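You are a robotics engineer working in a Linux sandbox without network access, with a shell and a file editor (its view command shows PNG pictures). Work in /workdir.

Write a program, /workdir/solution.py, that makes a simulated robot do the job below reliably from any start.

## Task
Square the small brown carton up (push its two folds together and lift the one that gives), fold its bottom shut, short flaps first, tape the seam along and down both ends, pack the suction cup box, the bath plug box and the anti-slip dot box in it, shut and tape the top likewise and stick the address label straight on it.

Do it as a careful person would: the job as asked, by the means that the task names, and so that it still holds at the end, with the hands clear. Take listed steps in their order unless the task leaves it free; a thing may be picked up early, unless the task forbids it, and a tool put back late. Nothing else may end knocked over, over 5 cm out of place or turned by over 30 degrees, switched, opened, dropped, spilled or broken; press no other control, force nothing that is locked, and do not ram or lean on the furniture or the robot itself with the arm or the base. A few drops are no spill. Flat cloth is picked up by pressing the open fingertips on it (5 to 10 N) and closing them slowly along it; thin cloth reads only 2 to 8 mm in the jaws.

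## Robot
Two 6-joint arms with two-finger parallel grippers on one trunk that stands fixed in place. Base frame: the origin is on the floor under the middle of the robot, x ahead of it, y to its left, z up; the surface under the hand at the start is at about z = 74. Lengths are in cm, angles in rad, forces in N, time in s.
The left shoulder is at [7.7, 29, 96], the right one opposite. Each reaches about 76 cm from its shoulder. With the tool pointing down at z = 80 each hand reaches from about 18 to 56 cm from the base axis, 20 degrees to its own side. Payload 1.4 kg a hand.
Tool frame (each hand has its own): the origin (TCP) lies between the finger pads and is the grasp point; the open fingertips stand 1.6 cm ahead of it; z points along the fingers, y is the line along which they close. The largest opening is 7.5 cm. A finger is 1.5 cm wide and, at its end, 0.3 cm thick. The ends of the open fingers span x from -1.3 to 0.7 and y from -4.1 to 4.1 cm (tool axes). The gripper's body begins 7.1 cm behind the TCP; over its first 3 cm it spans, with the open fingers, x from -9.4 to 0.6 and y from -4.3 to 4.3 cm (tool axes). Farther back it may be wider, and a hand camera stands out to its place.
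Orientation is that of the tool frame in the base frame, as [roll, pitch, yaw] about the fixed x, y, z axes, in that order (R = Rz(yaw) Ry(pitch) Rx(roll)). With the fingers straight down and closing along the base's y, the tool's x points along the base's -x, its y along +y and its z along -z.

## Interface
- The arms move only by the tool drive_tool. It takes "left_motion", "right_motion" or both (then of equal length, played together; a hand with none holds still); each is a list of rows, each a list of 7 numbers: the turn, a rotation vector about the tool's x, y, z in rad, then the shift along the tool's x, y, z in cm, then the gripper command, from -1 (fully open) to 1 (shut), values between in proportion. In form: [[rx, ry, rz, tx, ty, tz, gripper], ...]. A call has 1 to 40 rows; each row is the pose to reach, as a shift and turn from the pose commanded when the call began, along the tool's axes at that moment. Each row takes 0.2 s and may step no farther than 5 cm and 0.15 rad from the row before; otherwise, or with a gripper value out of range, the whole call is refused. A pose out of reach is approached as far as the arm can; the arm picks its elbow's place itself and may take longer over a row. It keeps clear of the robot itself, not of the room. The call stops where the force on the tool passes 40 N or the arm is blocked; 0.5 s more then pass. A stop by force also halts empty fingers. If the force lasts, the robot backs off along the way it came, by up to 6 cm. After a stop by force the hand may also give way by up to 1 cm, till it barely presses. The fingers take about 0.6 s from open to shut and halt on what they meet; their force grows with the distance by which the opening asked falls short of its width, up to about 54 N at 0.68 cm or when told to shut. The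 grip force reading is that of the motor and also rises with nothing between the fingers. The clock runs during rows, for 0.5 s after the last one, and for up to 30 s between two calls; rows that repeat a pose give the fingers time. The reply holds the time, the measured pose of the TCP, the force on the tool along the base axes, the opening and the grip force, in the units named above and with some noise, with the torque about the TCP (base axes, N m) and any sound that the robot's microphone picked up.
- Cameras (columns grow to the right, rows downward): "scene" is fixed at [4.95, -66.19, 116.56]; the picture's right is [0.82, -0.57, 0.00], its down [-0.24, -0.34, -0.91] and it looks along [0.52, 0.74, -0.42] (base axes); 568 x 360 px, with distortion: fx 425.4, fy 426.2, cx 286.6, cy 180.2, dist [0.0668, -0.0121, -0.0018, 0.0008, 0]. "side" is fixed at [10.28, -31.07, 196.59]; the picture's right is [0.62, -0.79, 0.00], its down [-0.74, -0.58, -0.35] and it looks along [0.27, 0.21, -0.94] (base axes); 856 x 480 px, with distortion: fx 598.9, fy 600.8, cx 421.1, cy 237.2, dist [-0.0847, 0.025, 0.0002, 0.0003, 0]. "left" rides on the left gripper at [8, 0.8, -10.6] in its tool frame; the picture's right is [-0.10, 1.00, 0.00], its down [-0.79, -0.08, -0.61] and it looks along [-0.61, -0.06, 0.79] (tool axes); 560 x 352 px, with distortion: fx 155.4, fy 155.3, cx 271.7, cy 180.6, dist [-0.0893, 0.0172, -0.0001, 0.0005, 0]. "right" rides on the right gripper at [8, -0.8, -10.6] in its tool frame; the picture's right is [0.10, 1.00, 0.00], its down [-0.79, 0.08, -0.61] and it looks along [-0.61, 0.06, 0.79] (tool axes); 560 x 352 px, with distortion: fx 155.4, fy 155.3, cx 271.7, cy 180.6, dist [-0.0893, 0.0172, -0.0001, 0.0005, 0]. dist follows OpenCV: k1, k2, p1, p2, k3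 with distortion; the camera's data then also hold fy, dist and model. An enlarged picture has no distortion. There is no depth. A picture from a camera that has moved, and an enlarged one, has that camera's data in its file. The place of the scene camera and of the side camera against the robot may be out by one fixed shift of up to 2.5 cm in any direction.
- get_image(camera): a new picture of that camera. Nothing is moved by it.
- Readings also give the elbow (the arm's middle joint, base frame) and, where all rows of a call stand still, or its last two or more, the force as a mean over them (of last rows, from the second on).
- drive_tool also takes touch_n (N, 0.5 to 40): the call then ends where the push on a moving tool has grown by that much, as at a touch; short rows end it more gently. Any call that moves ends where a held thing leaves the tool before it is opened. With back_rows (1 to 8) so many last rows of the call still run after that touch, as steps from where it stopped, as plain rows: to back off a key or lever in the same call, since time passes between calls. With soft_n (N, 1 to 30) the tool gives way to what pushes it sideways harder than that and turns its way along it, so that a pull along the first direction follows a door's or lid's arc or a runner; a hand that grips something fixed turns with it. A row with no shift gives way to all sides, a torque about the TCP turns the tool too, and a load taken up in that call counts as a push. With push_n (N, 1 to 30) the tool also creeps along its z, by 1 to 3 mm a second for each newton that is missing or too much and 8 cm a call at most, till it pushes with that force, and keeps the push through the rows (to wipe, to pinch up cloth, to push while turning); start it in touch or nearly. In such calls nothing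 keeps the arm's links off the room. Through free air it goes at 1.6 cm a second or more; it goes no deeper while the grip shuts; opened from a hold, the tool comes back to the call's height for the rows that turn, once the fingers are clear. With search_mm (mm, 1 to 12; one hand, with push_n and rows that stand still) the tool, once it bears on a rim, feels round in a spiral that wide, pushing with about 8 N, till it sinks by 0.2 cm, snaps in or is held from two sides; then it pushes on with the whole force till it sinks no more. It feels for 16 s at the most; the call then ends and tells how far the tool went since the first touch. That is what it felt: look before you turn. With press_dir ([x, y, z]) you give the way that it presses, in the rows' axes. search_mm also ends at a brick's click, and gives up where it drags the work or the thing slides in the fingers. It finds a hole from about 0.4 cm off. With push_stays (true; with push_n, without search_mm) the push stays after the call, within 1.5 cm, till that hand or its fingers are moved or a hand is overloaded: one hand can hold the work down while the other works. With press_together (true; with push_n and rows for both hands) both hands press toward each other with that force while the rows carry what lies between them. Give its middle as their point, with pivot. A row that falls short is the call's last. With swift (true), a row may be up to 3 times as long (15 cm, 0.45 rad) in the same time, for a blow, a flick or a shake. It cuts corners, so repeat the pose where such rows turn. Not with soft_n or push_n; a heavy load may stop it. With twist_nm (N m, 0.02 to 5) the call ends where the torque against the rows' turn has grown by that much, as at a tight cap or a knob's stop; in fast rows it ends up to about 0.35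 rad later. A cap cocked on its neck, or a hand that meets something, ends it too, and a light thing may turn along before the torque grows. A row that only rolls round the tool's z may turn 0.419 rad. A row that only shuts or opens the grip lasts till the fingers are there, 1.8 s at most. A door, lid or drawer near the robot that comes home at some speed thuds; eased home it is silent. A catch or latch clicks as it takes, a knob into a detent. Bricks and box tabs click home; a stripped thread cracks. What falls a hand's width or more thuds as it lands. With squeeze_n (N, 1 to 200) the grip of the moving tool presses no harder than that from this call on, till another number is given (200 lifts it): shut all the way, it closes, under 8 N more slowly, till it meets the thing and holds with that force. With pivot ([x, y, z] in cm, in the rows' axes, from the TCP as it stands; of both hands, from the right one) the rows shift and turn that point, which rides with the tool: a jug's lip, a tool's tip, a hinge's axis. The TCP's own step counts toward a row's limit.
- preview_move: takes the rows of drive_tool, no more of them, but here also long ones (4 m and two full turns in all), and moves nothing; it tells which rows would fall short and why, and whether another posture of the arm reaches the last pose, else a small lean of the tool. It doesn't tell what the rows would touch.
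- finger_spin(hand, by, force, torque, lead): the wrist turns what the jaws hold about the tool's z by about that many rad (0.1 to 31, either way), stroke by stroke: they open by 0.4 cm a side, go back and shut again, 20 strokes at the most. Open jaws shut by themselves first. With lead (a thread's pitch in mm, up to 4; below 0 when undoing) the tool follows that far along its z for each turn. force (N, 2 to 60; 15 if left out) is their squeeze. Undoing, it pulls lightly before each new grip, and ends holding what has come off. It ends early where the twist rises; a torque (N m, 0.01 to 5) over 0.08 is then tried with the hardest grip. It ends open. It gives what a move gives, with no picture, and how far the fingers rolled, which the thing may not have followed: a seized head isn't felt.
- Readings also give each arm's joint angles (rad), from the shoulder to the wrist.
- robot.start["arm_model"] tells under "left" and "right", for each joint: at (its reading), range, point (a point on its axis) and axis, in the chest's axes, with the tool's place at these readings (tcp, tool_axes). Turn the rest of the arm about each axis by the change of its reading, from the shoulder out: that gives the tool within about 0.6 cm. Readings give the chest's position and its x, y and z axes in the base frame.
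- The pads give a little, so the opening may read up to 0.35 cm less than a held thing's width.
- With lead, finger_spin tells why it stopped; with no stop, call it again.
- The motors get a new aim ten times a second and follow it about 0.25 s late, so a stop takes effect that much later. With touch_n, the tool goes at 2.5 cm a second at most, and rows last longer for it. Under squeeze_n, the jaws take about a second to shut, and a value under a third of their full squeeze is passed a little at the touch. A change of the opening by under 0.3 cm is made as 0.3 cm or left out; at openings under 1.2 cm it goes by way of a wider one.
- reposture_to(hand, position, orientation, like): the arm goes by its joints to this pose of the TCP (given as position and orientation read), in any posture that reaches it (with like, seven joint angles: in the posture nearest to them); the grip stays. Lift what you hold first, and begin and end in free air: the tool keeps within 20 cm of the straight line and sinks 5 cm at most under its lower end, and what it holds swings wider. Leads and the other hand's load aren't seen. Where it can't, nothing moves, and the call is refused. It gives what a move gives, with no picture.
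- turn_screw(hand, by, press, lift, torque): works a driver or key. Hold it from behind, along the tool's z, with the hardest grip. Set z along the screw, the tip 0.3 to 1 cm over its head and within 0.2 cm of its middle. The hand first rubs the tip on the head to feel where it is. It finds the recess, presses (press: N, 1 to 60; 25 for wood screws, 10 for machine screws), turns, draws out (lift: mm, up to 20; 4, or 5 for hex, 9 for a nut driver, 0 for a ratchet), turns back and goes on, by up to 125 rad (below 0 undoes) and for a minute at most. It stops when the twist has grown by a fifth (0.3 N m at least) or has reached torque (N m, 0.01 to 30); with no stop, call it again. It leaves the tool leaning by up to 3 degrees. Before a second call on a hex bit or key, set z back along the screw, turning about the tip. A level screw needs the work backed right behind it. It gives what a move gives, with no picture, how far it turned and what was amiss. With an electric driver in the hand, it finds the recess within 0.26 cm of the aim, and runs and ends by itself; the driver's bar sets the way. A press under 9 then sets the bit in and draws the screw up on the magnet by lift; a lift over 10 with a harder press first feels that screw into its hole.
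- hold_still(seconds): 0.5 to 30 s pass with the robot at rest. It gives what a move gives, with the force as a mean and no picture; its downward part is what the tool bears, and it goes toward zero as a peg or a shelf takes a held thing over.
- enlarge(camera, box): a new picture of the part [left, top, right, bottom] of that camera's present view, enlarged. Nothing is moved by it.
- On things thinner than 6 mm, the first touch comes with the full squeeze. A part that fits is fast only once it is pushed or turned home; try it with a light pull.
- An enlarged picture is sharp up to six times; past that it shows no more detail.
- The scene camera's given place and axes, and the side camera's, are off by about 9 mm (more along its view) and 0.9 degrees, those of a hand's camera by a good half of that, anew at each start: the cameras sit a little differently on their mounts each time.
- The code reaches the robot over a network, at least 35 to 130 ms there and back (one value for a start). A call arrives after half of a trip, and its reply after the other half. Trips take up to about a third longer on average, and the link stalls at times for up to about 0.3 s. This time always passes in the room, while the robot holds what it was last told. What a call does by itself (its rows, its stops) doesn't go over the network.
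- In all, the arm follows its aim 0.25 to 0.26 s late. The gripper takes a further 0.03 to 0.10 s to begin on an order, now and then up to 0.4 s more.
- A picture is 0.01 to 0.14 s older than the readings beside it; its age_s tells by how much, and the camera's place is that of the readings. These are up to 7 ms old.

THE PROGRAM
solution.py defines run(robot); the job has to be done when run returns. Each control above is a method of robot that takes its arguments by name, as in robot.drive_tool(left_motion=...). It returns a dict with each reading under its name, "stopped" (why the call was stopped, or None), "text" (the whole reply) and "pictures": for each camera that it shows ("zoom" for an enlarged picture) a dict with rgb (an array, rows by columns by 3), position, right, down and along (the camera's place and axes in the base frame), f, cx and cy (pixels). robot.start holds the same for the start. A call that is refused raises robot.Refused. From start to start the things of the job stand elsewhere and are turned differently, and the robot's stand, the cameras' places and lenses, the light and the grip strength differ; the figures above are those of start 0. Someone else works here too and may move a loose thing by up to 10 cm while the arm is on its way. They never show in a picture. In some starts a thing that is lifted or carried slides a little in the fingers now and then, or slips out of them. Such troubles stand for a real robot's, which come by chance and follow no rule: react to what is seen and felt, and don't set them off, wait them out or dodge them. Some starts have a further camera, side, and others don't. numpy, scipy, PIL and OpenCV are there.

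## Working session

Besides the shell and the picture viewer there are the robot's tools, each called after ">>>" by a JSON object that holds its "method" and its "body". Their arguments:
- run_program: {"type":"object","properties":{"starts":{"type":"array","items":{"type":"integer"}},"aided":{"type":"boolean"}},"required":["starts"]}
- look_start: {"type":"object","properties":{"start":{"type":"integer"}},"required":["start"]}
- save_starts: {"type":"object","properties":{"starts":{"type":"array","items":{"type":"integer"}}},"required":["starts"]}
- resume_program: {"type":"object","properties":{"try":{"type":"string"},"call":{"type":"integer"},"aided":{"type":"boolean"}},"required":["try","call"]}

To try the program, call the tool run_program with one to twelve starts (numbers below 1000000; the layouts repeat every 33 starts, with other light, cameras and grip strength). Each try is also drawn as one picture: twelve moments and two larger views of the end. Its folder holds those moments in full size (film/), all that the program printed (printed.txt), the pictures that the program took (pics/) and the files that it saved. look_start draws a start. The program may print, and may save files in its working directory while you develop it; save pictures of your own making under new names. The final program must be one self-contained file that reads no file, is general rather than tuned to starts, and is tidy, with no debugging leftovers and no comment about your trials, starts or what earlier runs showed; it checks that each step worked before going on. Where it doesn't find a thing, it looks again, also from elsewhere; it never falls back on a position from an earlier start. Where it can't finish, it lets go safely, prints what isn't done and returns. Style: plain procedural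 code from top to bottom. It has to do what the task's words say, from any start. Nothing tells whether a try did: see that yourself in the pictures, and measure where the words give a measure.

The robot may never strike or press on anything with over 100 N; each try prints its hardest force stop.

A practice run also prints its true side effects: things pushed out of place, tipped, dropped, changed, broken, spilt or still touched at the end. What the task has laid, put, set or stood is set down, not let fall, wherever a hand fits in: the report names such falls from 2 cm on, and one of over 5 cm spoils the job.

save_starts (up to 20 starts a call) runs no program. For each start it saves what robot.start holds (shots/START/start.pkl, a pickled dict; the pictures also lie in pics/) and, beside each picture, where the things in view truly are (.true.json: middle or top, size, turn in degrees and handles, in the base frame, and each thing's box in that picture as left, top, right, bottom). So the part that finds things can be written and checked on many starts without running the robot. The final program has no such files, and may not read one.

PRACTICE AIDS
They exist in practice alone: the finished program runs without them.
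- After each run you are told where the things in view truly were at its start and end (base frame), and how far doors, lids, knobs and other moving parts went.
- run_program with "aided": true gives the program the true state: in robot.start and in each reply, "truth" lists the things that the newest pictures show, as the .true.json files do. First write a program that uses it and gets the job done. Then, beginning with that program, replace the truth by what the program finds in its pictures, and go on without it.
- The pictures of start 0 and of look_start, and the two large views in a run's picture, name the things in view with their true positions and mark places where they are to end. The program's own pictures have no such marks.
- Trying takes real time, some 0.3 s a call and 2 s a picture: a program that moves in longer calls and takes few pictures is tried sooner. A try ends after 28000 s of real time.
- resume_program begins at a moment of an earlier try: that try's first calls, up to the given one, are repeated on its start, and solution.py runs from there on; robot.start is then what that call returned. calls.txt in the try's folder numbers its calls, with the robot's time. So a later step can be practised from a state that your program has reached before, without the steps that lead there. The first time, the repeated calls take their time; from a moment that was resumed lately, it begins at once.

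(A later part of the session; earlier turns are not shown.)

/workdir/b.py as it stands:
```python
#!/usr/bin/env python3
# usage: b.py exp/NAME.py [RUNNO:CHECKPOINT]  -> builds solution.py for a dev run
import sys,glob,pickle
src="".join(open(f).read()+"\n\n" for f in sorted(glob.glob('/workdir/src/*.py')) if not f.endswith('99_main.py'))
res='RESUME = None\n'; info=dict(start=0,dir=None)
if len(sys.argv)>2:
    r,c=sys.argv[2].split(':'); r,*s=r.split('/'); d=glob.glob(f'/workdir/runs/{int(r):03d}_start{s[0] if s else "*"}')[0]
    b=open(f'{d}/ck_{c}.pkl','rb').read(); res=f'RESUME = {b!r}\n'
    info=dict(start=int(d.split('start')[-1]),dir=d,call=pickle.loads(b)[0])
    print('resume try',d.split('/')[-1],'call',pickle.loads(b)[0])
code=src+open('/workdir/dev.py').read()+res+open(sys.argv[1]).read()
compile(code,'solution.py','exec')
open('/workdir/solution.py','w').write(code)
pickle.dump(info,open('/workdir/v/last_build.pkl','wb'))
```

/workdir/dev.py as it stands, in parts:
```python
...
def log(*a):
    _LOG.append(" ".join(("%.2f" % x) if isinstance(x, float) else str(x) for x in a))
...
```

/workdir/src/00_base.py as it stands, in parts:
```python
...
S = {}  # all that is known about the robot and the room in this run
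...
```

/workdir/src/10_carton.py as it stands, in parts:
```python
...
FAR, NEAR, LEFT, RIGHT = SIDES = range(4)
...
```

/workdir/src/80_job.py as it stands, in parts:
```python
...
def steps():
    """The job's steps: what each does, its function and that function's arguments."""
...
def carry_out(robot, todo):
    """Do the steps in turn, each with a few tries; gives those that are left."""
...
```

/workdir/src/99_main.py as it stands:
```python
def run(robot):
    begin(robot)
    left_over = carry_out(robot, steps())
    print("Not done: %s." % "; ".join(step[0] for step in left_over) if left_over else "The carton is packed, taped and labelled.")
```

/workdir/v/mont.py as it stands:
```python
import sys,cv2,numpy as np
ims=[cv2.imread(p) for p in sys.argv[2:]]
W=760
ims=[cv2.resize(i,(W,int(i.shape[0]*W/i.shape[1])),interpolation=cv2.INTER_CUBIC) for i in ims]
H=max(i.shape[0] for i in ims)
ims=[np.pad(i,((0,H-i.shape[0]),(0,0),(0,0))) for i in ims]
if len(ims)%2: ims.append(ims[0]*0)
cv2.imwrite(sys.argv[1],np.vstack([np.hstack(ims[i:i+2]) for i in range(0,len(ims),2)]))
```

```bash
cd /workdir && ls runs/094_start408 runs/094_start408/film | head -40; ls runs/094_start408/pics | wc -l; head -150 runs/094_start408/calls.txt | cut -c1-150 | tail -100
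```

```text
runs/094_start408:
calls.txt
film
film.png
pics
printed.txt
solution.py

runs/094_start408/film:
00_0s.png
01_86s.png
02_117s.png
03_162s.png
04_207s.png
05_285s.png
06_363s.png
07_477s.png
08_574s.png
09_762s.png
10_868s.png
11_937s.png
286
51 168.2 s drive_tool
52 168.3 s get_image
53 168.5 s get_image
54 168.7 s get_image
55 168.9 s get_image
56 186.9 s drive_tool
57 194.7 s drive_tool
58 194.9 s get_image
59 195.1 s get_image
60 195.2 s get_image
61 195.4 s get_image
62 199.1 s drive_tool
63 200.7 s drive_tool
64 206.6 s drive_tool
65 208.8 s drive_tool
66 210.4 s drive_tool
67 210.6 s get_image
68 210.8 s get_image
69 211.0 s get_image
70 211.2 s get_image
71 220.7 s drive_tool
72 220.8 s get_image
73 221.0 s get_image
74 221.2 s get_image
75 227.9 s drive_tool
76 228.0 s get_image
77 236.2 s drive_tool
78 236.4 s get_image
79 246.2 s drive_tool
80 246.3 s get_image
81 258.4 s drive_tool
82 258.5 s get_image
83 269.5 s drive_tool
84 269.6 s get_image
85 270.5 s drive_tool
86 273.2 s drive_tool
87 276.4 s drive_tool
88 280.4 s drive_tool
89 285.0 s drive_tool
90 285.1 s get_image
91 285.3 s get_image
92 285.5 s get_image
93 285.6 s get_image
94 294.1 s drive_tool
95 294.2 s get_image
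96 302.9 s drive_tool
97 303.1 s get_image
98 312.8 s drive_tool
99 313.0 s get_image
100 323.9 s drive_tool
101 324.0 s get_image
102 336.7 s drive_tool
103 336.8 s get_image
104 337.0 s get_image
105 337.1 s get_image
106 337.3 s get_image
107 344.6 s drive_tool
108 344.8 s get_image
109 351.5 s drive_tool
110 351.6 s get_image
111 363.1 s drive_tool
112 363.2 s get_image
113 374.1 s drive_tool
114 374.2 s get_image
115 387.5 s drive_tool
116 387.6 s get_image
117 388.5 s drive_tool
118 392.3 s drive_tool
119 395.5 s drive_tool
120 399.0 s drive_tool
121 402.2 s drive_tool
122 402.4 s get_image
123 402.6 s get_image
124 402.8 s get_image
125 402.9 s get_image
126 410.8 s drive_tool
127 410.9 s get_image
128 419.2 s drive_tool
129 419.3 s get_image
130 428.9 s drive_tool
131 429.1 s get_image
132 439.8 s drive_tool
133 439.9 s get_image
134 451.9 s drive_tool
135 452.0 s get_image
136 452.2 s get_image
137 452.4 s get_image
138 452.6 s get_image
139 459.7 s drive_tool
140 459.8 s get_image
141 466.4 s drive_tool
142 466.4 s get_image
143 477.3 s drive_tool
144 477.4 s get_image
145 489.5 s drive_tool
146 489.6 s get_image
147 503.8 s drive_tool
148 503.9 s get_image
149 504.8 s drive_tool
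150 509.3 s drive_tool
```

View /workdir/runs/094_start408/film.png

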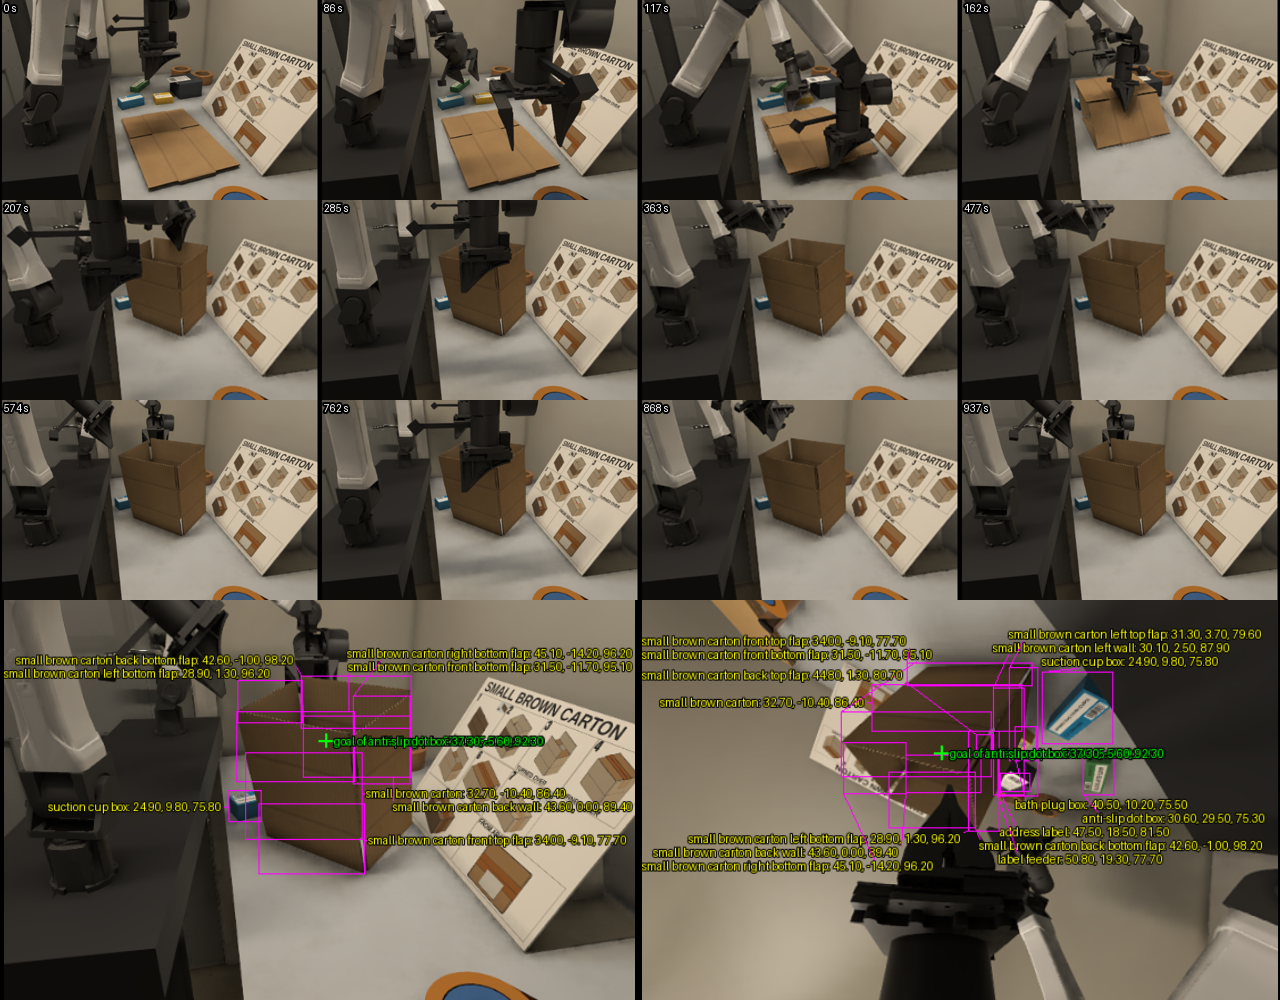

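```bash
cd /workdir && cat src/50_turn.py; for f in exp/all.py exp/side.py exp/two.py exp/rec1.py; do echo "--- $f"; cat $f; done; ls exp; ls runs/094_start408/pics | head -20
```

```text
# ---------------------------------------------------------------- turning the carton
# A place is x, y and turn; places to choose from come with a liking each.

PROPPED = -126  # tilted so far, the carton leans on the left fingers by its own weight


def carried(C, theta, place, t):
    """The carton at the share t of its way from C to standing at a place."""
    lying = C[2, 2] < 0.5
    x, y = C[:2, 3] + (place[:2] - C[:2, 3]) * np.interp(t, (0.05, 0.75), (0, 1))
    yaw = np.interp(t, (0.1, 0.85), (wrap(yaw_of(C[:3, 1]) - 90), place[2]))
    hover = np.interp(t, (0, 0.15, 0.9, 1), (0, 1.8, 1.8, -0.2) if lying else (0, 0.4, 0.4, 0))
    return resting((x, y, yaw), np.interp(t, (0.05, 0.9), (LYING * lying, STANDING)), theta, hover)


def carton_clearance(C, theta, others):
    """How far the carton's outline stays from other things."""
    corners = at(C, carton_corners(theta))
    points = np.vstack([np.linspace(corners[i], corners[j], 9) for i, j in EDGES])
    return distances(np.column_stack([points, np.zeros(len(points))]), others).min()


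def flap_grip(C, theta, grip, bend, bent=True, back=0.0):
    """Tool pose that pinches a flap which is bent outward by `bend`, or is about to be; with their narrow side ahead the fingers go deeper."""
    side, along, slant, sign = grip
    hinge, axis, out, normal, _ = flap(side, theta, -bend)
    z = axis * sin(slant) - out * cos(slant)
    return C @ tool(hinge + axis * along + (out if bent else UP) * (5.8 - max(0, slant * sign) / 25) - z * back, z, cross(sign * normal, z))


def plan_pinch(C, theta, places):
    """The worth, hand, grip, bend and place of the best way to carry the carton by a flap to one of some places, or else toward them."""
    far, others, best, lying = fixtures(), fixtures("table"), (-9.0,), C[2, 2] < 0.5
    here = vec(*C[:2, 3], wrap(yaw_of(C[:3, 1]) - 90))
    halfway = [here + off for off in product((0, -5, 5), (0, -7, 7), (0, -20, 20)) if over_table(C[:3, 3] + (*off[:2], 0)) > 7]
    halfway = [(place, -0.3 - np.linalg.norm((place - places[0][0]) / vec(1, 1, 4)) / 30) for place in halfway]
    near = {side: carton_blocks(np.eye(4), theta, without=side) for side in (FAR, NEAR)}
    stops = [(place, min(2.0, min(carton_clearance(B, theta, others) for B in frames) + 0.5), liking, frames) for place, liking in places + halfway
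             for frames in [[carried(C, theta, place, t) for t in (1, 0.9, 0.7, 0.45, 0.25)]]]

    def spare(hand, B, grip, gap, *bending):
        return margin(hand, flap_grip(B, theta, grip, *bending), far, packed([(B @ T, half) for T, half, _ in near[grip[0]]]), gap, 0)

    for hand, *grip in product(HANDS, (FAR,) if lying else (FAR, NEAR), (0, -3.5, 3.5), (0, -15, 15, -30, 30, -45, 45), (1, -1)):
        for bend in (15, 25, 35, 45) if lying else (0,):
            worth = min(2.0, spare(hand, C, grip, 6.0, bend, False), spare(hand, C, grip, 6.0, bend, False, 4) + 0.5, spare(hand, C, grip, 0.4, bend))
            if worth > 0.6:
                break
        for place, clearance, liking, frames in stops:
            least, bonus = min(worth, clearance), liking - bend / 40 - (grip[2] / 55) ** 2 - max(0, grip[2] * grip[3]) / 60
            for B in frames:
                if least >= 0.3 and least + bonus > best[0]:
                    least = min(least, spare(hand, B, grip, 0.4, 0))
            if least >= 0.3 and least + bonus > best[0]:
                best = least + bonus, hand, grip, bend, place
    return best


def pinch_room(C, places):
    """How well the carton could be carried on from C."""
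    return plan_pinch(C, 90, [(place, 0) for place, _ in places[:6]])[0] + 1.2 if places else -9.0


def carry_by_flap(robot, places):
    """Take the carton by a flap and stand it at one of some places."""
    plan = plan_pinch(*carton(), places)
    if len(plan) == 1:
        raise Failed("no flap to carry the carton by is in reach")
    _, hand, grip, bend, place = plan
    log("! pinch %.1f" % plan[0], *plan[1:])  #DEV
    clear_away(robot, [bulk(carried(*carton(), place, t), carton()[1]) for t in (0.25, 0.45, 0.7, 1)])
    make_way(robot, hand, *[flap_grip(carried(*carton(), place, t), carton()[1], grip, 0) for t in (0.25, 0.7, 1)])
    travel(robot, hand, flap_grip(*carton(), grip, bend, False, 4), gap_command(6))
    confirm(robot, "carton")
    (C, theta), unmoved = carton(), numbers_of("carton").copy()
    move(robot, hand, flap_grip(C, theta, grip, bend, False))
    drive(robot, {hand: line(S["aim"][hand], flap_grip(C, theta, grip, bend), least=5)}, {hand: SHUT})
    state(robot, "pinched", [hand])  #DEV
    if S["gap"][hand] > 0.12:
        poses = [flap_grip(carried(C, theta, place, t), theta, grip, bend * max(0, 1 - 4 * t)) for t in np.linspace(0.05, 1, 20)]
        move(robot, hand, *[bearing(hand, T, UP) for T in poses], cm=2, rad=0.1)
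        state(robot, "set", [hand]); carton_state(robot)  #DEV
    set_grip(robot, hand, gap_command(2.0))
    set_grip(robot, hand, gap_command(6.0))
    numbers_of("carton")[[0, 1, 2, TILT]] = *place, STANDING
    look(robot, "carton", [unmoved], free=())
    withdraw(robot, hand)
    look(robot, "carton", [unmoved])


def slide_carton(robot, places):
    """Slide the standing carton between the fingertips of both hands toward one of some places; to turn it on the spot they push near its corners."""
    here, theta, far, plans = numbers_of("carton").copy(), carton()[1], fixtures(), []
    way = max(places, key=lambda pair: pair[1] - np.linalg.norm((pair[0] - here[PLACE]) / vec(1, 1, 3)) / 20)[0] - here[PLACE]
    way *= 30 / max(30, abs(way[2]))
    near = [packed(carton_shape(carton_but(PLACE, here[PLACE] + way * t))) for t in (0, 1)]
    twist = np.sign(way[2]) * (np.hypot(*way[:2]) < min(2.5, abs(way[2]) / 3))

    def poke(hand, side, R, t, off=0.0, force=0.0):
        C, (middle, _, normal, half, _) = resting(here[PLACE] + way * t, STANDING, theta), wall(side, theta)
        T = tip_at(at(C, middle + normal * (0.5 + off) + cross(UP, normal) * twist * (half - 3)), R)
        return bearing(hand, T, -C[:3, :3] @ normal * force) if force else T

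    def worth(hand, side, R):
        return min(1.5, *[margin(hand, poke(hand, side, R, t, off), far, near[t]) for t, off in product((0, 1), (0, 2.5))]) - R[2, 2]

    for who in [sides_for(*carton(), pair) for pair in ((FAR, NEAR), (LEFT, RIGHT))]:
        holds = [(hand, side, max(leanings(60), key=lambda R: worth(hand, side, R))) for hand, side in who.items()]
        plans.append((min(worth(*hold) + hold[2][2, 2] for hold in holds), holds))
    spare, holds = max(plans, key=lambda plan: plan[0])
    log("! slide %.1f" % spare, here[PLACE].round(), way.round(), [hold[1] for hold in holds])  #DEV
    if spare < 0:
        raise Failed("the carton's walls are out of reach")
    clear_away(robot, [bulk(resting(here[PLACE] + way * t, STANDING, theta), theta) for t in (0.5, 1)])
    travel_both(robot, {hold[0]: poke(*hold, 0, 2.5) for hold in holds}, dict.fromkeys(HANDS, SHUT))
    confirm(robot, "carton")
    keys = [(0, 0, 0)] + [(t, 0, 2 if twist else 5) for t in np.linspace(0, 1, 9)] + [(1, 0, 0), (1, 2.5, 0)]
    move_both(robot, *[[poke(*hold, *key) for key in keys] for hold in holds], cm=1.0)
    numbers_of("carton")[PLACE] = here[PLACE] + way
    look(robot, "carton", [here])


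def toppled(place, t):
    """The carton at the share t of its way from upside down to propped at a place; at 2 it lies."""
    numbers = numbers_of("carton")
    return resting(numbers[PLACE] + (place - numbers[PLACE]) * min(1.0, 2 * t), np.interp(t, (0.4, 1, 2), (UPSIDE_DOWN, PROPPED, LYING)), numbers[THETA])


def wall_touch(hand, hold, place, t, off=0.0):
    """The shut fingers in the middle of a hand's long wall, and the way to push."""
    C, sign = toppled(place, t), -1 if hand == "left" else 1
    swing, lean = np.add(hold[1], np.subtract(hold[2], hold[1]) * min(1.0, 2 * t))
    level = sign * cross(C[:3, 1], UP) * cos(swing) - C[:3, 1] * sin(swing)
    return tool(at(C, (sign * (WIDE / 2 + CARD + 0.3 + off), 0, 0)), level * cos(lean) - UP * sin(lean), hold[0] * cross(level, UP), TIP), -sign * C[:3, 0]


def letting_down(hold, place):
    """The left hand's poses as it lowers the carton's edge and slides out from under it."""
    T, push = wall_touch("left", hold, place, 1)
    low = shifted(T, UP * (TABLE + 1.0 - at(T, TIP)[2]))
    return low, shifted(low, -unit(push * vec(1, 1, 0)) * 7)


def plan_toppling(places, next_places):
    """The worth, holds and place of the best way to lay the carton down between both hands, from where it can go on to the next places."""
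    theta, far, others, best = carton()[1], fixtures(), fixtures("table"), (-9.0,)
    for place, liking in sorted(places, key=lambda pair: -pair[1]):
        worth, holds = min(1.5, min(carton_clearance(toppled(place, t), theta, others) for t in (0.25, 0.5, 1, 2))), {}
        if worth + liking <= best[0] or worth <= 0:
            continue
        near = {t: packed(carton_blocks(toppled(place, t), theta)) for t in (0, 0.25, 0.5, 1)}
        for hand in HANDS:
            def spare(hold, *stops):
                return min(margin(hand, wall_touch(hand, hold, place, t, off)[0], far, near[t], 0.0, FINGERS) for t, off in stops)

            options = [(-9.0, None)]
            for sign in (1, -1) if worth > 0 and worth + liking > best[0] else ():
                firsts = sorted((min(2.0, spare((sign, aim, aim), (0, 3), (0, 0))) - abs(aim[0]) / 200, aim) for aim in product(range(-60, 61, 20), (15, 30, 45, 60)))
                for last in product((0, 20, -20, 40), (35, 42) if hand == "left" else (30, 45, 60)):
                    least = spare((sign, last, last), (0.5, 0), (1, 0), (1, 3 * (hand == "right")))
                    if hand == "left":
                        least = min([least] + [margin(hand, T, far) + 0.8 for T in letting_down((sign, last, last), place)])
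                    options += [(min(start, least, spare((sign, first, last), (0.25, 0))) - abs(last[0]) / 100, (sign, first, last)) for start, first in firsts[-3:] if least > 0]
            worth, holds[hand] = min(worth, max(options)[0]), max(options)[1]
        for turn_off in (0, 8):
            if worth > 0 and worth + liking > best[0]:
                worth = min(worth, pinch_room(toppled(place + (0, 0, turn_off), 2), next_places) + 0.5)
        if worth > 0 and worth + liking > best[0]:
            best = worth + liking, holds, place
    return best


def topple_carton(robot, next_places):
    """Tip the carton over between both hands and let it down on the left fingers, so that it lies on a long wall."""
    here = numbers_of("carton")[PLACE]
    places = [vec(here[0] + x, here[1] + y, yaw) for x, y, yaw in product(range(-9, 7, 3), range(-10, 16, 5), range(15, 91, 15))]
    plan = plan_toppling([(place, -abs(place[2] - 55) / 70 - np.hypot(*(place - here)[:2]) / 25) for place in places if over_table(place) > 9], next_places)
    if len(plan) == 1:
        raise Failed("no way to turn the carton over is in reach")
    _, holds, place = plan
    log("! topple %.1f" % plan[0], *holds.values(), place.round())  #DEV

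    def guide(steps, **options):
        touches = {hand: [(wall_touch(hand, holds[hand], place, t), force) for t, force in steps] for hand in HANDS}
        move_both(robot, *[[bearing(hand, T, push * force) for (T, push), force in touches[hand]] for hand in HANDS], **options)
        carton_state(robot, "guide %.2f" % steps[-1][0])  #DEV

    clear_away(robot, [bulk(toppled(place, t), carton()[1]) for t in (0.25, 0.5, 1, 2)] + [cube for T in letting_down(holds["left"], place) for cube in cubes(balls("left", T))])
    travel_both(robot, {hand: wall_touch(hand, holds[hand], place, 0, 3)[0] for hand in HANDS}, dict.fromkeys(HANDS, SHUT))
    confirm(robot, "carton")
    guide([(0, 0), (0, 5)], cm=1)
    guide([(t, 5) for t in np.linspace(0.05, 0.5, 10)], cm=1.5, rad=0.08)
    guide([(t, 5) for t in np.linspace(0.55, 1, 10)] + [(1, 0)], cm=1.2, rad=0.08)
    move(robot, "right", wall_touch("right", holds["right"], place, 1, 4)[0])
    move(robot, "left", *letting_down(holds["left"], place), cm=0.7)
    numbers_of("carton")[[0, 1, 2, TILT]] = *place, LYING
    look(robot, "carton", [carton_but(TILT, UPSIDE_DOWN)])
--- exp/all.py
def experiment(robot):
    if not RESUME and not DRY and int(robot.start["pictures"]["scene"]["rgb"].sum()) % 2:
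        robot.start = dict(robot.start, pictures={k: v for k, v in robot.start["pictures"].items() if k != "side"}); log("! NO SIDE")
    left = carry_out(robot, steps()[S.get("step", 0):])
    log("! LEFT", [s[0] for s in left][:1])
--- exp/side.py
def experiment(robot):
    left = carry_out(robot, steps()[S.get("step", 0):])
    log("! LEFT", [s[0] for s in left][:1])
--- exp/two.py
def experiment(robot):
    k = S.get("step", 0)
    left = carry_out(robot, steps()[k:k + 1])
    log("! LEFT", [s[0] for s in left][:1])
--- exp/rec1.py
def experiment(robot):
    recover(robot)
    carton_state(robot, "recovered"); state(robot)
    k = S.get("step", 0)
    left = carry_out(robot, steps()[k:k + 2])
    log("! LEFT", [s[0] for s in left][:1])
_fold.py
_gun.py
all.py
c1.py
c2.py
carry.py
corner.py
e1.py
e2.py
e3.py
e4.py
e5.py
e6.py
e7.py
e8.py
e9.py
ends.py
f1.py
f2.py
f3.py
f4.py
g1.py
g2.py
g3.py
g4.py
h1.py
h2.py
h3.py
h4.py
h5.py
h6.py
h7.py
i1.py
i2.py
i3.py
i4.py
j1.py
k1.py
k2.py
k3.py
p1.py
pop.py
rec1.py
rp.py
s1.py
s2.py
s3.py
s4.py
s5.py
side.py
sq.py
t1.py
t2.py
top394.py
two.py
000_left.json
000_left.png
000_right.json
000_right.png
000_scene.json
000_scene.png
000_side.json
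000_side.png
002_scene.json
002_scene.png
003_right.json
003_right.png
004_left.json
004_left.png
005_side.json
005_side.png
007_left.json
007_left.png
008_right.json
008_right.png
```

```bash
cd /workdir && cat src/35_survey.py src/10_carton.py
```

```text
# ---------------------------------------------------------------- finding things

TABLE_SIZE = vec(55.2, 123.6)
DRAWINGS = [(22.9, y) for y in (15, 5, -5, -15)] + [(14, y) for y in (15, 5, -5)] + [(5, y) for y in (11.3, 8.7, -8.7, -11.3)]
LOOKOUTS = (((27, 24, 104), (15, 6, -30), 0), ((31, 10, 104), (12, -14, -30), 70), ((39, 20, 104), (10, -8, -30), -70))
CAMERA, GAZE = vec(8, 0, -10.6), unit((-0.25, 0, 1))  # in the tool's frame, where the camera is and where it sees past the fingers
PLACE_SPREAD = (2, 2, 10)
MIRROR = np.diag([1.0, -1.0, 1.0, 1.0])


def top_shape(numbers):
    return [block(on_table(numbers, -0.1), (*TABLE_SIZE, 0.2), "cool grey")]


def table_shape(numbers):
    return [block(on_table(numbers, -10), (300, 300, 20))]


def walls_shape(numbers):
    """The table stands in a corner, and a door's lever stands out from the left wall."""
    return [block(on_table(numbers) @ frame(None, middle), size) for middle, size in
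            (((TABLE_SIZE[0] / 2 + 11.5, 0, 0), (20, 300, 200)), ((0, TABLE_SIZE[1] / 2 + 11.5, 0), (300, 20, 200)), ((-43, 66, 28), (22, 18, 6)))]


def leaflet_face(numbers):
    return on_table(numbers) @ frame(turn((0, 1, 0), -61), (-9.65, 0, 0))


def leaflet_shape(numbers):
    return [block(leaflet_face(numbers) @ frame(None, (15.1, 0, -0.15)), (30.2, 42, 0.3), "white")]


def roll_shape(numbers):
    return ring(on_table(numbers, 2.4), 3.8, 5.4, 4.8, "brown") + [block(on_table(numbers, 2.4), (10, 10, 4.8))]


def paper_shape(numbers):
    return [block(on_table(numbers, 1.2), (30, 14, 2.4), "card")]


def over_table(places):
    """How far places lie within the table's edges."""
    return (TABLE_SIZE / 2 - np.abs(at(inv(on_table(numbers_of("table"))), places)[..., :2])).min(axis=-1)


def carton_outline(numbers):
    """One block round the carton, up to its lowest upper flap."""
    corners = np.array([at(T, CORNERS * half) for T, half, _ in carton_shape(numbers)])
    low, high = corners.min(axis=(0, 1)), corners.max(axis=(0, 1))
    if abs(numbers[TILT] - STANDING) < 1:
        high[2] = max(corners[2::3, :, 2].max(axis=1).min(), corners[0, :, 2].max())
    return [block(frame(None, (low + high) / 2), high - low, "card")]


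def best_fit(views, name, shape, guesses, spread=PLACE_SPREAD):
    """Fit a thing from each of some guesses, which come with a worth each, and keep the best."""
    tried, most = [], max(worth for worth, _ in guesses)
    for worth, numbers in guesses:
        if worth >= most - 0.35 * abs(most):
            add_thing(name, shape, numbers)
            fit(views, {name: spread}, (14, 9, 6, 4, 3))
            tried.append(dict(S["things"][name], worth=worth))
    S["things"][name] = max(tried, key=lambda thing: thing["worth"] / 2 + quality(thing))
    return S["things"][name]


def quality(thing):
    return thing["share"] * thing["count"] / (thing["count"] + 20)


def well_seen(name):
    thing = S["things"][name]
    if name == "gun" and thing["doubt"][2] > 2.5:  # its round roll alone does not tell its turn
        return False
    return thing["share"] > (0.55 if name == "carton" else 0.4) and (thing["count"] > 25 or quality(thing) > 0.33) and thing["doubt"][:2].max() < 0.3


def recognise(views):
    """Find all the things on the table, and with them how the cameras and the arms truly stand."""
    zero, flat = np.zeros(3), vec(0, 0, 0, 2, 0, 0, 0, 0, LYING)
    S.update({"things": {}, "lower flaps": 0, "first corner": None})
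    flat[:3] = search(views, carton_outline(flat), (42, 0), 40, range(-90, 90, 6))[0][1]
    add_thing("carton", carton_shape, flat)
    fit(views, {"carton": (3, 3, 6, 0, 0, 0, 0, 0, 0)}, (36, 26, 18, 12, 8, 5, 4), True)
    drawings = [block(leaflet_face(zero) @ frame(None, (x, y, 0)), (5.5, 6.5, 0.1), "brown") for x, y in DRAWINGS]
    best_fit(views, "leaflet", leaflet_shape, search(views, drawings, flat, 50, range(-75, 76, 3))[:1], (1, 1, 2))
    L, yaw = on_table(numbers_of("leaflet")), numbers_of("leaflet")[2]
    best_fit(views, "table", top_shape, search(views, top_shape(zero), at(L, (-17.6, 3, 0)), 2, yaw + np.arange(-4, 5))[:1], (1, 1, 3))
    table = numbers_of("table")
    add_thing("table", table_shape, table)
    add_thing("walls", walls_shape, table)
    wanted = [("paper", paper_shape, range(0, 180, 6)), ("gun", gun_shape, range(0, 360, 6)), ("feeder", feeder_shape, range(-70, 71, 10))]
    wanted += [(name, goods_shape(name), range(0, 180, 15)) for name in GOODS] + [(name, roll_shape, [0]) for name in ("roll", "other roll")]
    for name, shape, yaws in wanted:
        best_fit(views, name, shape, search(views, shape(zero), table, 62, table[2] + np.array(yaws), room("table")))
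    spreads = {name: np.r_[PLACE_SPREAD, 0 * thing["numbers"][3:]] for name, thing in S["things"].items() if thing.get("share", 0) > 0.25}
    fit(views, spreads, (20, 14, 9, 6, 4, 3, 3), True)
    for hand in HANDS:
        set_skew(hand, skew_for(hand, *np.split(S["cameras"][hand]["numbers"][6:], [6])))


def snapshot(robot, camera):
    """A camera's view since the last move."""
    if camera not in S["views"]:
        S["views"][camera] = make_view(camera, note(robot.get_image(camera=camera))["pictures"][camera])
    return S["views"][camera]


def views_of(robot, point):
    """The views of the fixed cameras and of those on the hands that face a point."""
    return [snapshot(robot, camera) for camera in S["cameras"] if camera not in HANDS or unit(at(inv(S["pose"][camera]), point) - CAMERA) @ GAZE > 0.4]


def middle_of(name):
    """The middle of a thing and how far it reaches from there."""
    corners = np.vstack([at(T, CORNERS * half) for T, half, _ in coloured(name)])
    middle = (corners.min(axis=0) + corners.max(axis=0)) / 2
    return middle, np.linalg.norm(corners - middle, axis=1).max()


def peer(robot, hands, middle, size, liking, left_out=None):
    """Take the hand that suits best to where its camera sees round a point, along a direction that a function likes; gives that view."""
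    blocks, options = room(), []
    for hand, R, distance in product(hands, leanings(60), (17 + size, 22 + 1.4 * size, 30 + 1.4 * size)):
        T = frame(R, middle - R @ (CAMERA + GAZE * distance))
        if slack(hand, T) > 0.1:
            options.append((liking(R @ GAZE) - 0.08 * np.abs(reached(hand, T) - reached(hand, S["pose"][hand])).sum() - distance / 50, hand, T))
    for _, hand, T in sorted(options, key=lambda option: -option[0]):
        clear = spare_room(balls(hand, T, 7.5), blocks, standing(other(hand))).min() > 4
        if clear and first_hit(at(T, CAMERA), middle[None], room(left_out))[1][0] > np.linalg.norm(middle - at(T, CAMERA)):
            travel(robot, hand, T)
            return [snapshot(robot, hand)]
    return []


def new_view(robot, hands, name, views):
    """Add to the views one of a thing from a new side."""
    middle, size = middle_of(name)
    known = [unit(middle - view["T"][:3, 3]) for view in views if np.linalg.norm(middle - view["T"][:3, 3]) < 32 + 1.5 * size]
    views += peer(robot, hands, middle, size, lambda gaze: min([np.linalg.norm(gaze - way) for way in known] + [0.8]), name)


def survey(robot):
    """Look the table over from above, then its things from nearer by."""
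    views = [make_view(camera, picture) for camera, picture in robot.start["pictures"].items()]
    for point, way, roll in LOOKOUTS:
        left = tool(point, way, (-1, 0, -1)) @ frame(turn(UP, roll))
        right = shifted(MIRROR @ left @ MIRROR, (0, -12, 0))
        drive(robot, {hand: joint_path(hand, S["aim"][hand], T) for hand, T in zip(HANDS, (left, right))})
        views += [snapshot(robot, camera) for camera in (HANDS if roll else S["cameras"])]
    for hand in HANDS:
        seat_camera(hand, views)
    recognise(views)
    for hand, name in (("right", "gun"), ("left", "feeder"), ("left", "carton"), ("left", "bath plug box"), ("right", "carton"), ("right", "gun")):
        new_view(robot, [hand], name, views)
    recognise(views)
    keep_look(robot, "survey", views)  #DEV


def locate(views, name, believed, reach):
    """Find a thing in the views within reach of where it is believed to be."""
    shape, plain = S["things"][name]["shape"], np.r_[0, 0, 0, believed[3:]]
    if name == "carton":
        loose = (14 if abs(believed[TILT] - STANDING) < 1 else 4) * np.r_[1, 1, believed[SHORT_FLAPS] < 80]
        pattern, yaws, spread = carton_outline(plain), range(-40, 41, 8), (*PLACE_SPREAD, 1 if S["lower flaps"] else 6, *loose, 0)
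    else:
        most = 180 if name == "gun" and reach > 13 else 60
        pattern, yaws, spread = shape(plain), range(-90, 90, 15) if name in GOODS else range(-most, most + 1, 6), PLACE_SPREAD
    guesses = [(worth, np.r_[place, believed[3:]]) for worth, place in search(views, pattern, believed, reach, believed[2] + np.array(yaws))[:4]]
    return best_fit(views, name, shape, guesses + [(guesses[0][0], believed)], spread)


def carton_guesses():
    """Other ways in which the carton may have come to be."""
    if abs(numbers_of("carton")[TILT] - STANDING) < 1:
        flaps = [*product((0, 55), repeat=2), (90, 90)] if numbers_of("carton")[SHORT_FLAPS].min() > 80 else []
        return [carton_but(LONG_FLAPS, angles) for angles in flaps] + [carton_but(TILT, LYING)]
    return [carton_but(THETA, theta) for theta in (2, 25, 50, 75) if not S["lower flaps"]] + [carton_but(TILT, tilt) for tilt in (STANDING, LYING, UPSIDE_DOWN)[:2 + (S["lower flaps"] > 0)]]


def look(robot, name, others=(), free=HANDS):
    """See where a thing is now, if need be from elsewhere with the free hands; it may also be as other sets of numbers say."""
    before = S["things"][name]
    views = views_of(robot, middle_of(name)[0])
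    for reach in (13, 14, 20, 30, 45):
        found = [locate(views, name, numbers, reach) for numbers in (before["numbers"], *others)]
        S["things"][name] = max(found, key=lambda thing: quality(thing) + 0.03 * (thing is found[0]))
        keep_look(robot, name, views, before, found)  #DEV
        if well_seen(name):
            return
        S["things"][name] = before
        if not free:
            return
        others = carton_guesses() if name == "carton" and reach > 13 else others
        new_view(robot, [hand for hand in free if hand not in S["load"]], name, views)
    raise Failed("the %s is not to be seen" % name)


def glance(robot):
    """Take note if someone has moved any of the small things."""
    for name in [name for name in ("gun", "feeder", *GOODS) if name in S["things"]]:
        before = S["things"][name]
        look(robot, name, free=())
        if np.hypot(*(numbers_of(name) - before["numbers"])[:2]) < 2 or S["things"][name]["share"] < 0.6:
            S["things"][name] = before


def stayed(robot, name):
    """Whether a thing is still where the hands are about to take it."""
    aims, before = dict(S["aim"]), numbers_of(name)
    look(robot, name)
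    if np.linalg.norm((numbers_of(name) - before)[PLACE] * vec(1, 1, middle_of(name)[1] / 60)) > 1.5:
        return False
    if any(S["aim"][hand] is not aims[hand] for hand in HANDS):
        travel_both(robot, aims, S["grip"])
    return True


def confirm(robot, name):
    if not stayed(robot, name):
        raise Failed("the %s was moved" % name)


def shows(robot, kind, points):
    """For each camera that can see some points, the share of them that has a colour."""
    seen = []
    for view in views_of(robot, points.mean(axis=0)):
        colours, shown = colours_at(view, project(view, points))
        shown &= first_hit(view["T"][:3, 3], points, packed([part for name in S["things"] for part in coloured(name)]))[1] > np.linalg.norm(points - view["T"][:3, 3], axis=1) - 1
        if shown.sum() > len(points) / 3:
            seen.append(likeness(colours[shown], kind).mean())
    log("  shows", kind, np.round(seen, 2))  #DEV
    return seen
# ---------------------------------------------------------------- the things on the table
# A thing is a set of coloured blocks (pose, half sizes, colour) that depends on a few numbers, first of all x, y and turn.

TABLE = 74.0


def sin(degrees):
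    return math.sin(math.radians(degrees))


def cos(degrees):
    return math.cos(math.radians(degrees))


def yaw_of(v):
    return math.degrees(math.atan2(v[1], v[0]))


def block(T, size, kind=""):
    return T, np.asarray(size, float) / 2, kind


def ring(T, inner, outer, height, kind):
    """A twelve-sided stand-in for a ring."""
    middle = frame(None, ((inner + 0.99 * outer) / 2, 0, 0))
    return [block(T @ frame(turn(UP, a)) @ middle, (0.99 * outer - inner, 0.53 * outer, height), kind) for a in range(0, 360, 30)]


def on_table(numbers, height=0.0):
    return frame(turn(UP, numbers[2]), (numbers[0], numbers[1], TABLE + height))


def add_thing(name, shape, numbers):
    S["things"][name] = dict(shape=shape, numbers=np.array(numbers, float))


def numbers_of(name):
    return S["things"][name]["numbers"]


def parts_of(name, numbers=None):
    return S["things"][name]["shape"](numbers_of(name) if numbers is None else numbers)


GOODS = {"suction cup box": ("blue", (10, 5.2, 3.6)), "bath plug box": ("yellow", (7.5, 5.5, 3)), "anti-slip dot box": ("green", (13, 4.5, 2.6))}


def goods_shape(name):
    kind, size = GOODS[name]
    return lambda numbers: [block(on_table(numbers, size[2] / 2), size, kind)]


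# The carton's frame: origin in the middle of the tube, z toward the end that is worked on next, x toward the long wall
# that is the far one when it stands. Its numbers: x, y, turn, the angle of its corners, those of the upper flaps and its tilt.

LONG, WIDE, HIGH, FLAP, CARD = 22.0, 15.0, 10.1, 7.6, 0.35
FAR, NEAR, LEFT, RIGHT = SIDES = range(4)
STANDING, LYING, UPSIDE_DOWN = 0, -90, -180
PLACE, THETA, FLAPS, LONG_FLAPS, SHORT_FLAPS, TILT = slice(3), 3, slice(4, 8), slice(4, 6), slice(6, 8), 8


def wall(side, theta):
    """Middle of a wall, its direction round the tube, its outward normal, half its length and half its height."""
    across, sign = vec(sin(theta), -cos(theta), 0), 1 if side in (FAR, LEFT) else -1
    if side in (FAR, NEAR):
        normal = vec(sign, 0, 0)
        return sign * across * WIDE / 2 + normal * CARD / 2, vec(0, 1, 0), normal, LONG / 2, HIGH / 2
    normal = sign * vec(cos(theta), sin(theta), 0)
    return vec(0, sign * LONG / 2, 0) + normal * CARD / 2, across, normal, WIDE / 2, HIGH / 2 - CARD


def flap(side, theta, angle, end=1):
    """Middle of a flap's hinge, the hinge's direction, the flap's direction, its outward normal and half its width."""
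    middle, along, normal, half, high = wall(side, theta)
    out = UP * end
    return middle + out * high, along, out * cos(angle) - normal * sin(angle), normal * cos(angle) + out * sin(angle), half - 0.45


def carton_blocks(C, theta, angles=(0, 0, 0, 0), without=None):
    blocks = []
    for side in SIDES:
        middle, along, normal, half, high = wall(side, theta)
        blocks.append(block(C @ frame(np.column_stack([along, normal, cross(along, normal)]), middle), (2 * (half + CARD), CARD, 2 * high), "card"))
        for end, angle in [(-1, S["lower flaps"])] + [(1, angles[side])] * (side != without):
            hinge, along, out, normal, half = flap(side, theta, angle, end)
            blocks.append(block(C @ frame(np.column_stack([along, out, cross(along, out)]), hinge + out * FLAP / 2), (2 * half, FLAP, CARD), "card"))
    return blocks


def carton_corners(theta):
    low = HIGH / 2 + (CARD / 2 if S["lower flaps"] else FLAP)
    return np.array([(x * (WIDE / 2 * sin(theta) + CARD), y * (LONG / 2 + CARD) - x * WIDE / 2 * cos(theta), z)
                     for x in (-1, 1) for y in (-1, 1) for z in (-low, HIGH / 2 + FLAP)])


def resting(place, tilt, theta, hover=0.0):
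    """The carton's frame with its lowest corner on the table."""
    R = turn(UP, place[2]) @ turn((0, 1, 0), tilt)
    return frame(R, (place[0], place[1], TABLE + hover - (carton_corners(theta) @ R[2]).min()))


def bulk(C, theta):
    """One block round the carton."""
    corners = carton_corners(theta)
    return block(C @ frame(None, corners.mean(axis=0)), np.ptp(corners, axis=0))


def carton_shape(numbers):
    return carton_blocks(resting(numbers, numbers[TILT], numbers[THETA]), numbers[THETA], numbers[FLAPS])


def carton():
    """The carton's frame and the angle of its corners."""
    numbers = numbers_of("carton")
    return resting(numbers, numbers[TILT], numbers[THETA]), numbers[THETA]


def carton_but(which, values):
    """The carton's numbers with some of them changed."""
    numbers = numbers_of("carton").copy()
    numbers[which] = values
    return numbers
```

```bash
cd /workdir && grep -v -E "drive_tool$|get_image$" runs/094_start417/calls.txt | head; cat runs/094_start417/printed.txt; cat > exp/first.py <<'E'
def experiment(robot):
    left = carry_out(robot, steps()[S.get("step", 0):3])
    log("! LEFT", [s[0] for s in left][:1])
E
./b.py exp/first.py; python v/mont.py v/a.jpg runs/094_start408/pics/0{52,53,54,55,58,59,60,61,67,68,69,70}_*.png
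```

```text
54 143.6 s hold_still
66 174.1 s hold_still
72 196.5 s reposture_to
74 201.1 s reposture_to
112 268.8 s hold_still
134 305.6 s hold_still
305 614.0 s reposture_to
309 624.1 s reposture_to
429 803.8 s hold_still
452 839.0 s hold_still
Could not pack the suction cup box: the suction cup box slipped from the fingers.
The carton is packed, taped and labelled.[ WARN:0@0.029] global loadsave.cpp:275 findDecoder imread_('runs/094_start408/pics/053_*.png'): can't open/read file: check file path/integrity
[ WARN:0@0.029] global loadsave.cpp:275 findDecoder imread_('runs/094_start408/pics/054_*.png'): can't open/read file: check file path/integrity
[ WARN:0@0.029] global loadsave.cpp:275 findDecoder imread_('runs/094_start408/pics/055_*.png'): can't open/read file: check file path/integrity
[ WARN:0@0.029] global loadsave.cpp:275 findDecoder imread_('runs/094_start408/pics/058_*.png'): can't open/read file: check file path/integrity
[ WARN:0@0.029] global loadsave.cpp:275 findDecoder imread_('runs/094_start408/pics/059_*.png'): can't open/read file: check file path/integrity
[ WARN:0@0.029] global loadsave.cpp:275 findDecoder imread_('runs/094_start408/pics/060_*.png'): can't open/read file: check file path/integrity
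[ WARN:0@0.029] global loadsave.cpp:275 findDecoder imread_('runs/094_start408/pics/061_*.png'): can't open/read file: check file path/integrity
[ WARN:0@0.044] global loadsave.cpp:275 findDecoder imread_('runs/094_start408/pics/068_*.png'): can't open/read file: check file path/integrity
[ WARN:0@0.044] global loadsave.cpp:275 findDecoder imread_('runs/094_start408/pics/069_*.png'): can't open/read file: check file path/integrity
[ WARN:0@0.044] global loadsave.cpp:275 findDecoder imread_('runs/094_start408/pics/070_*.png'): can't open/read file: check file path/integrity
Traceback (most recent call last):
  File "/workdir/v/mont.py", line 4, in <module>
    ims=[cv2.resize(i,(W,int(i.shape[0]*W/i.shape[1])),interpolation=cv2.INTER_CUBIC) for i in ims]
                             ^^^^^^^
AttributeError: 'NoneType' object has no attribute 'shape'
```

View /workdir/v/a.jpg

```text
The path /workdir/v/a.jpg does not exist. Please provide a valid path.
```

```bash
cd /workdir && ls runs/094_start408/pics/*.png | sed 's/.*\///; s/.png//' | head -60 | tr '\n' ' '; cat runs/094_start408/pics/002_scene.json | head -40
```

```text
000_left 000_right 000_scene 000_side 002_scene 003_right 004_left 005_side 007_left 008_right 011_left 012_right 015_right 017_left 020_left 022_left 025_right 027_right 028_scene 029_side 030_left 034_scene 035_right 036_left 037_side 049_scene 050_right 051_left 052_side 064_scene 065_right 066_left 067_side 071_scene 072_right 073_left 074_side 081_scene 082_right 083_left 084_side 086_scene 087_right 088_side 090_left 093_left 095_right 098_right 100_left 107_scene 108_right 109_left 110_side 112_left 115_left 117_right 120_left 122_right 123_scene 124_left {"position": [28.37, -80.71, 116.21], "right": [0.9915, -0.1299, 0.0], "down": [-0.0552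, -0.4214, -0.9052], "along": [0.1176, 0.8975, -0.425], "f": 423.5, "cx": 286.6, "cy": 180.2, "fy": 424.4, "dist": [0.0668, -0.0121, -0.0018, 0.0008, 0], "model": "radial", "age_s": 0.115}
```

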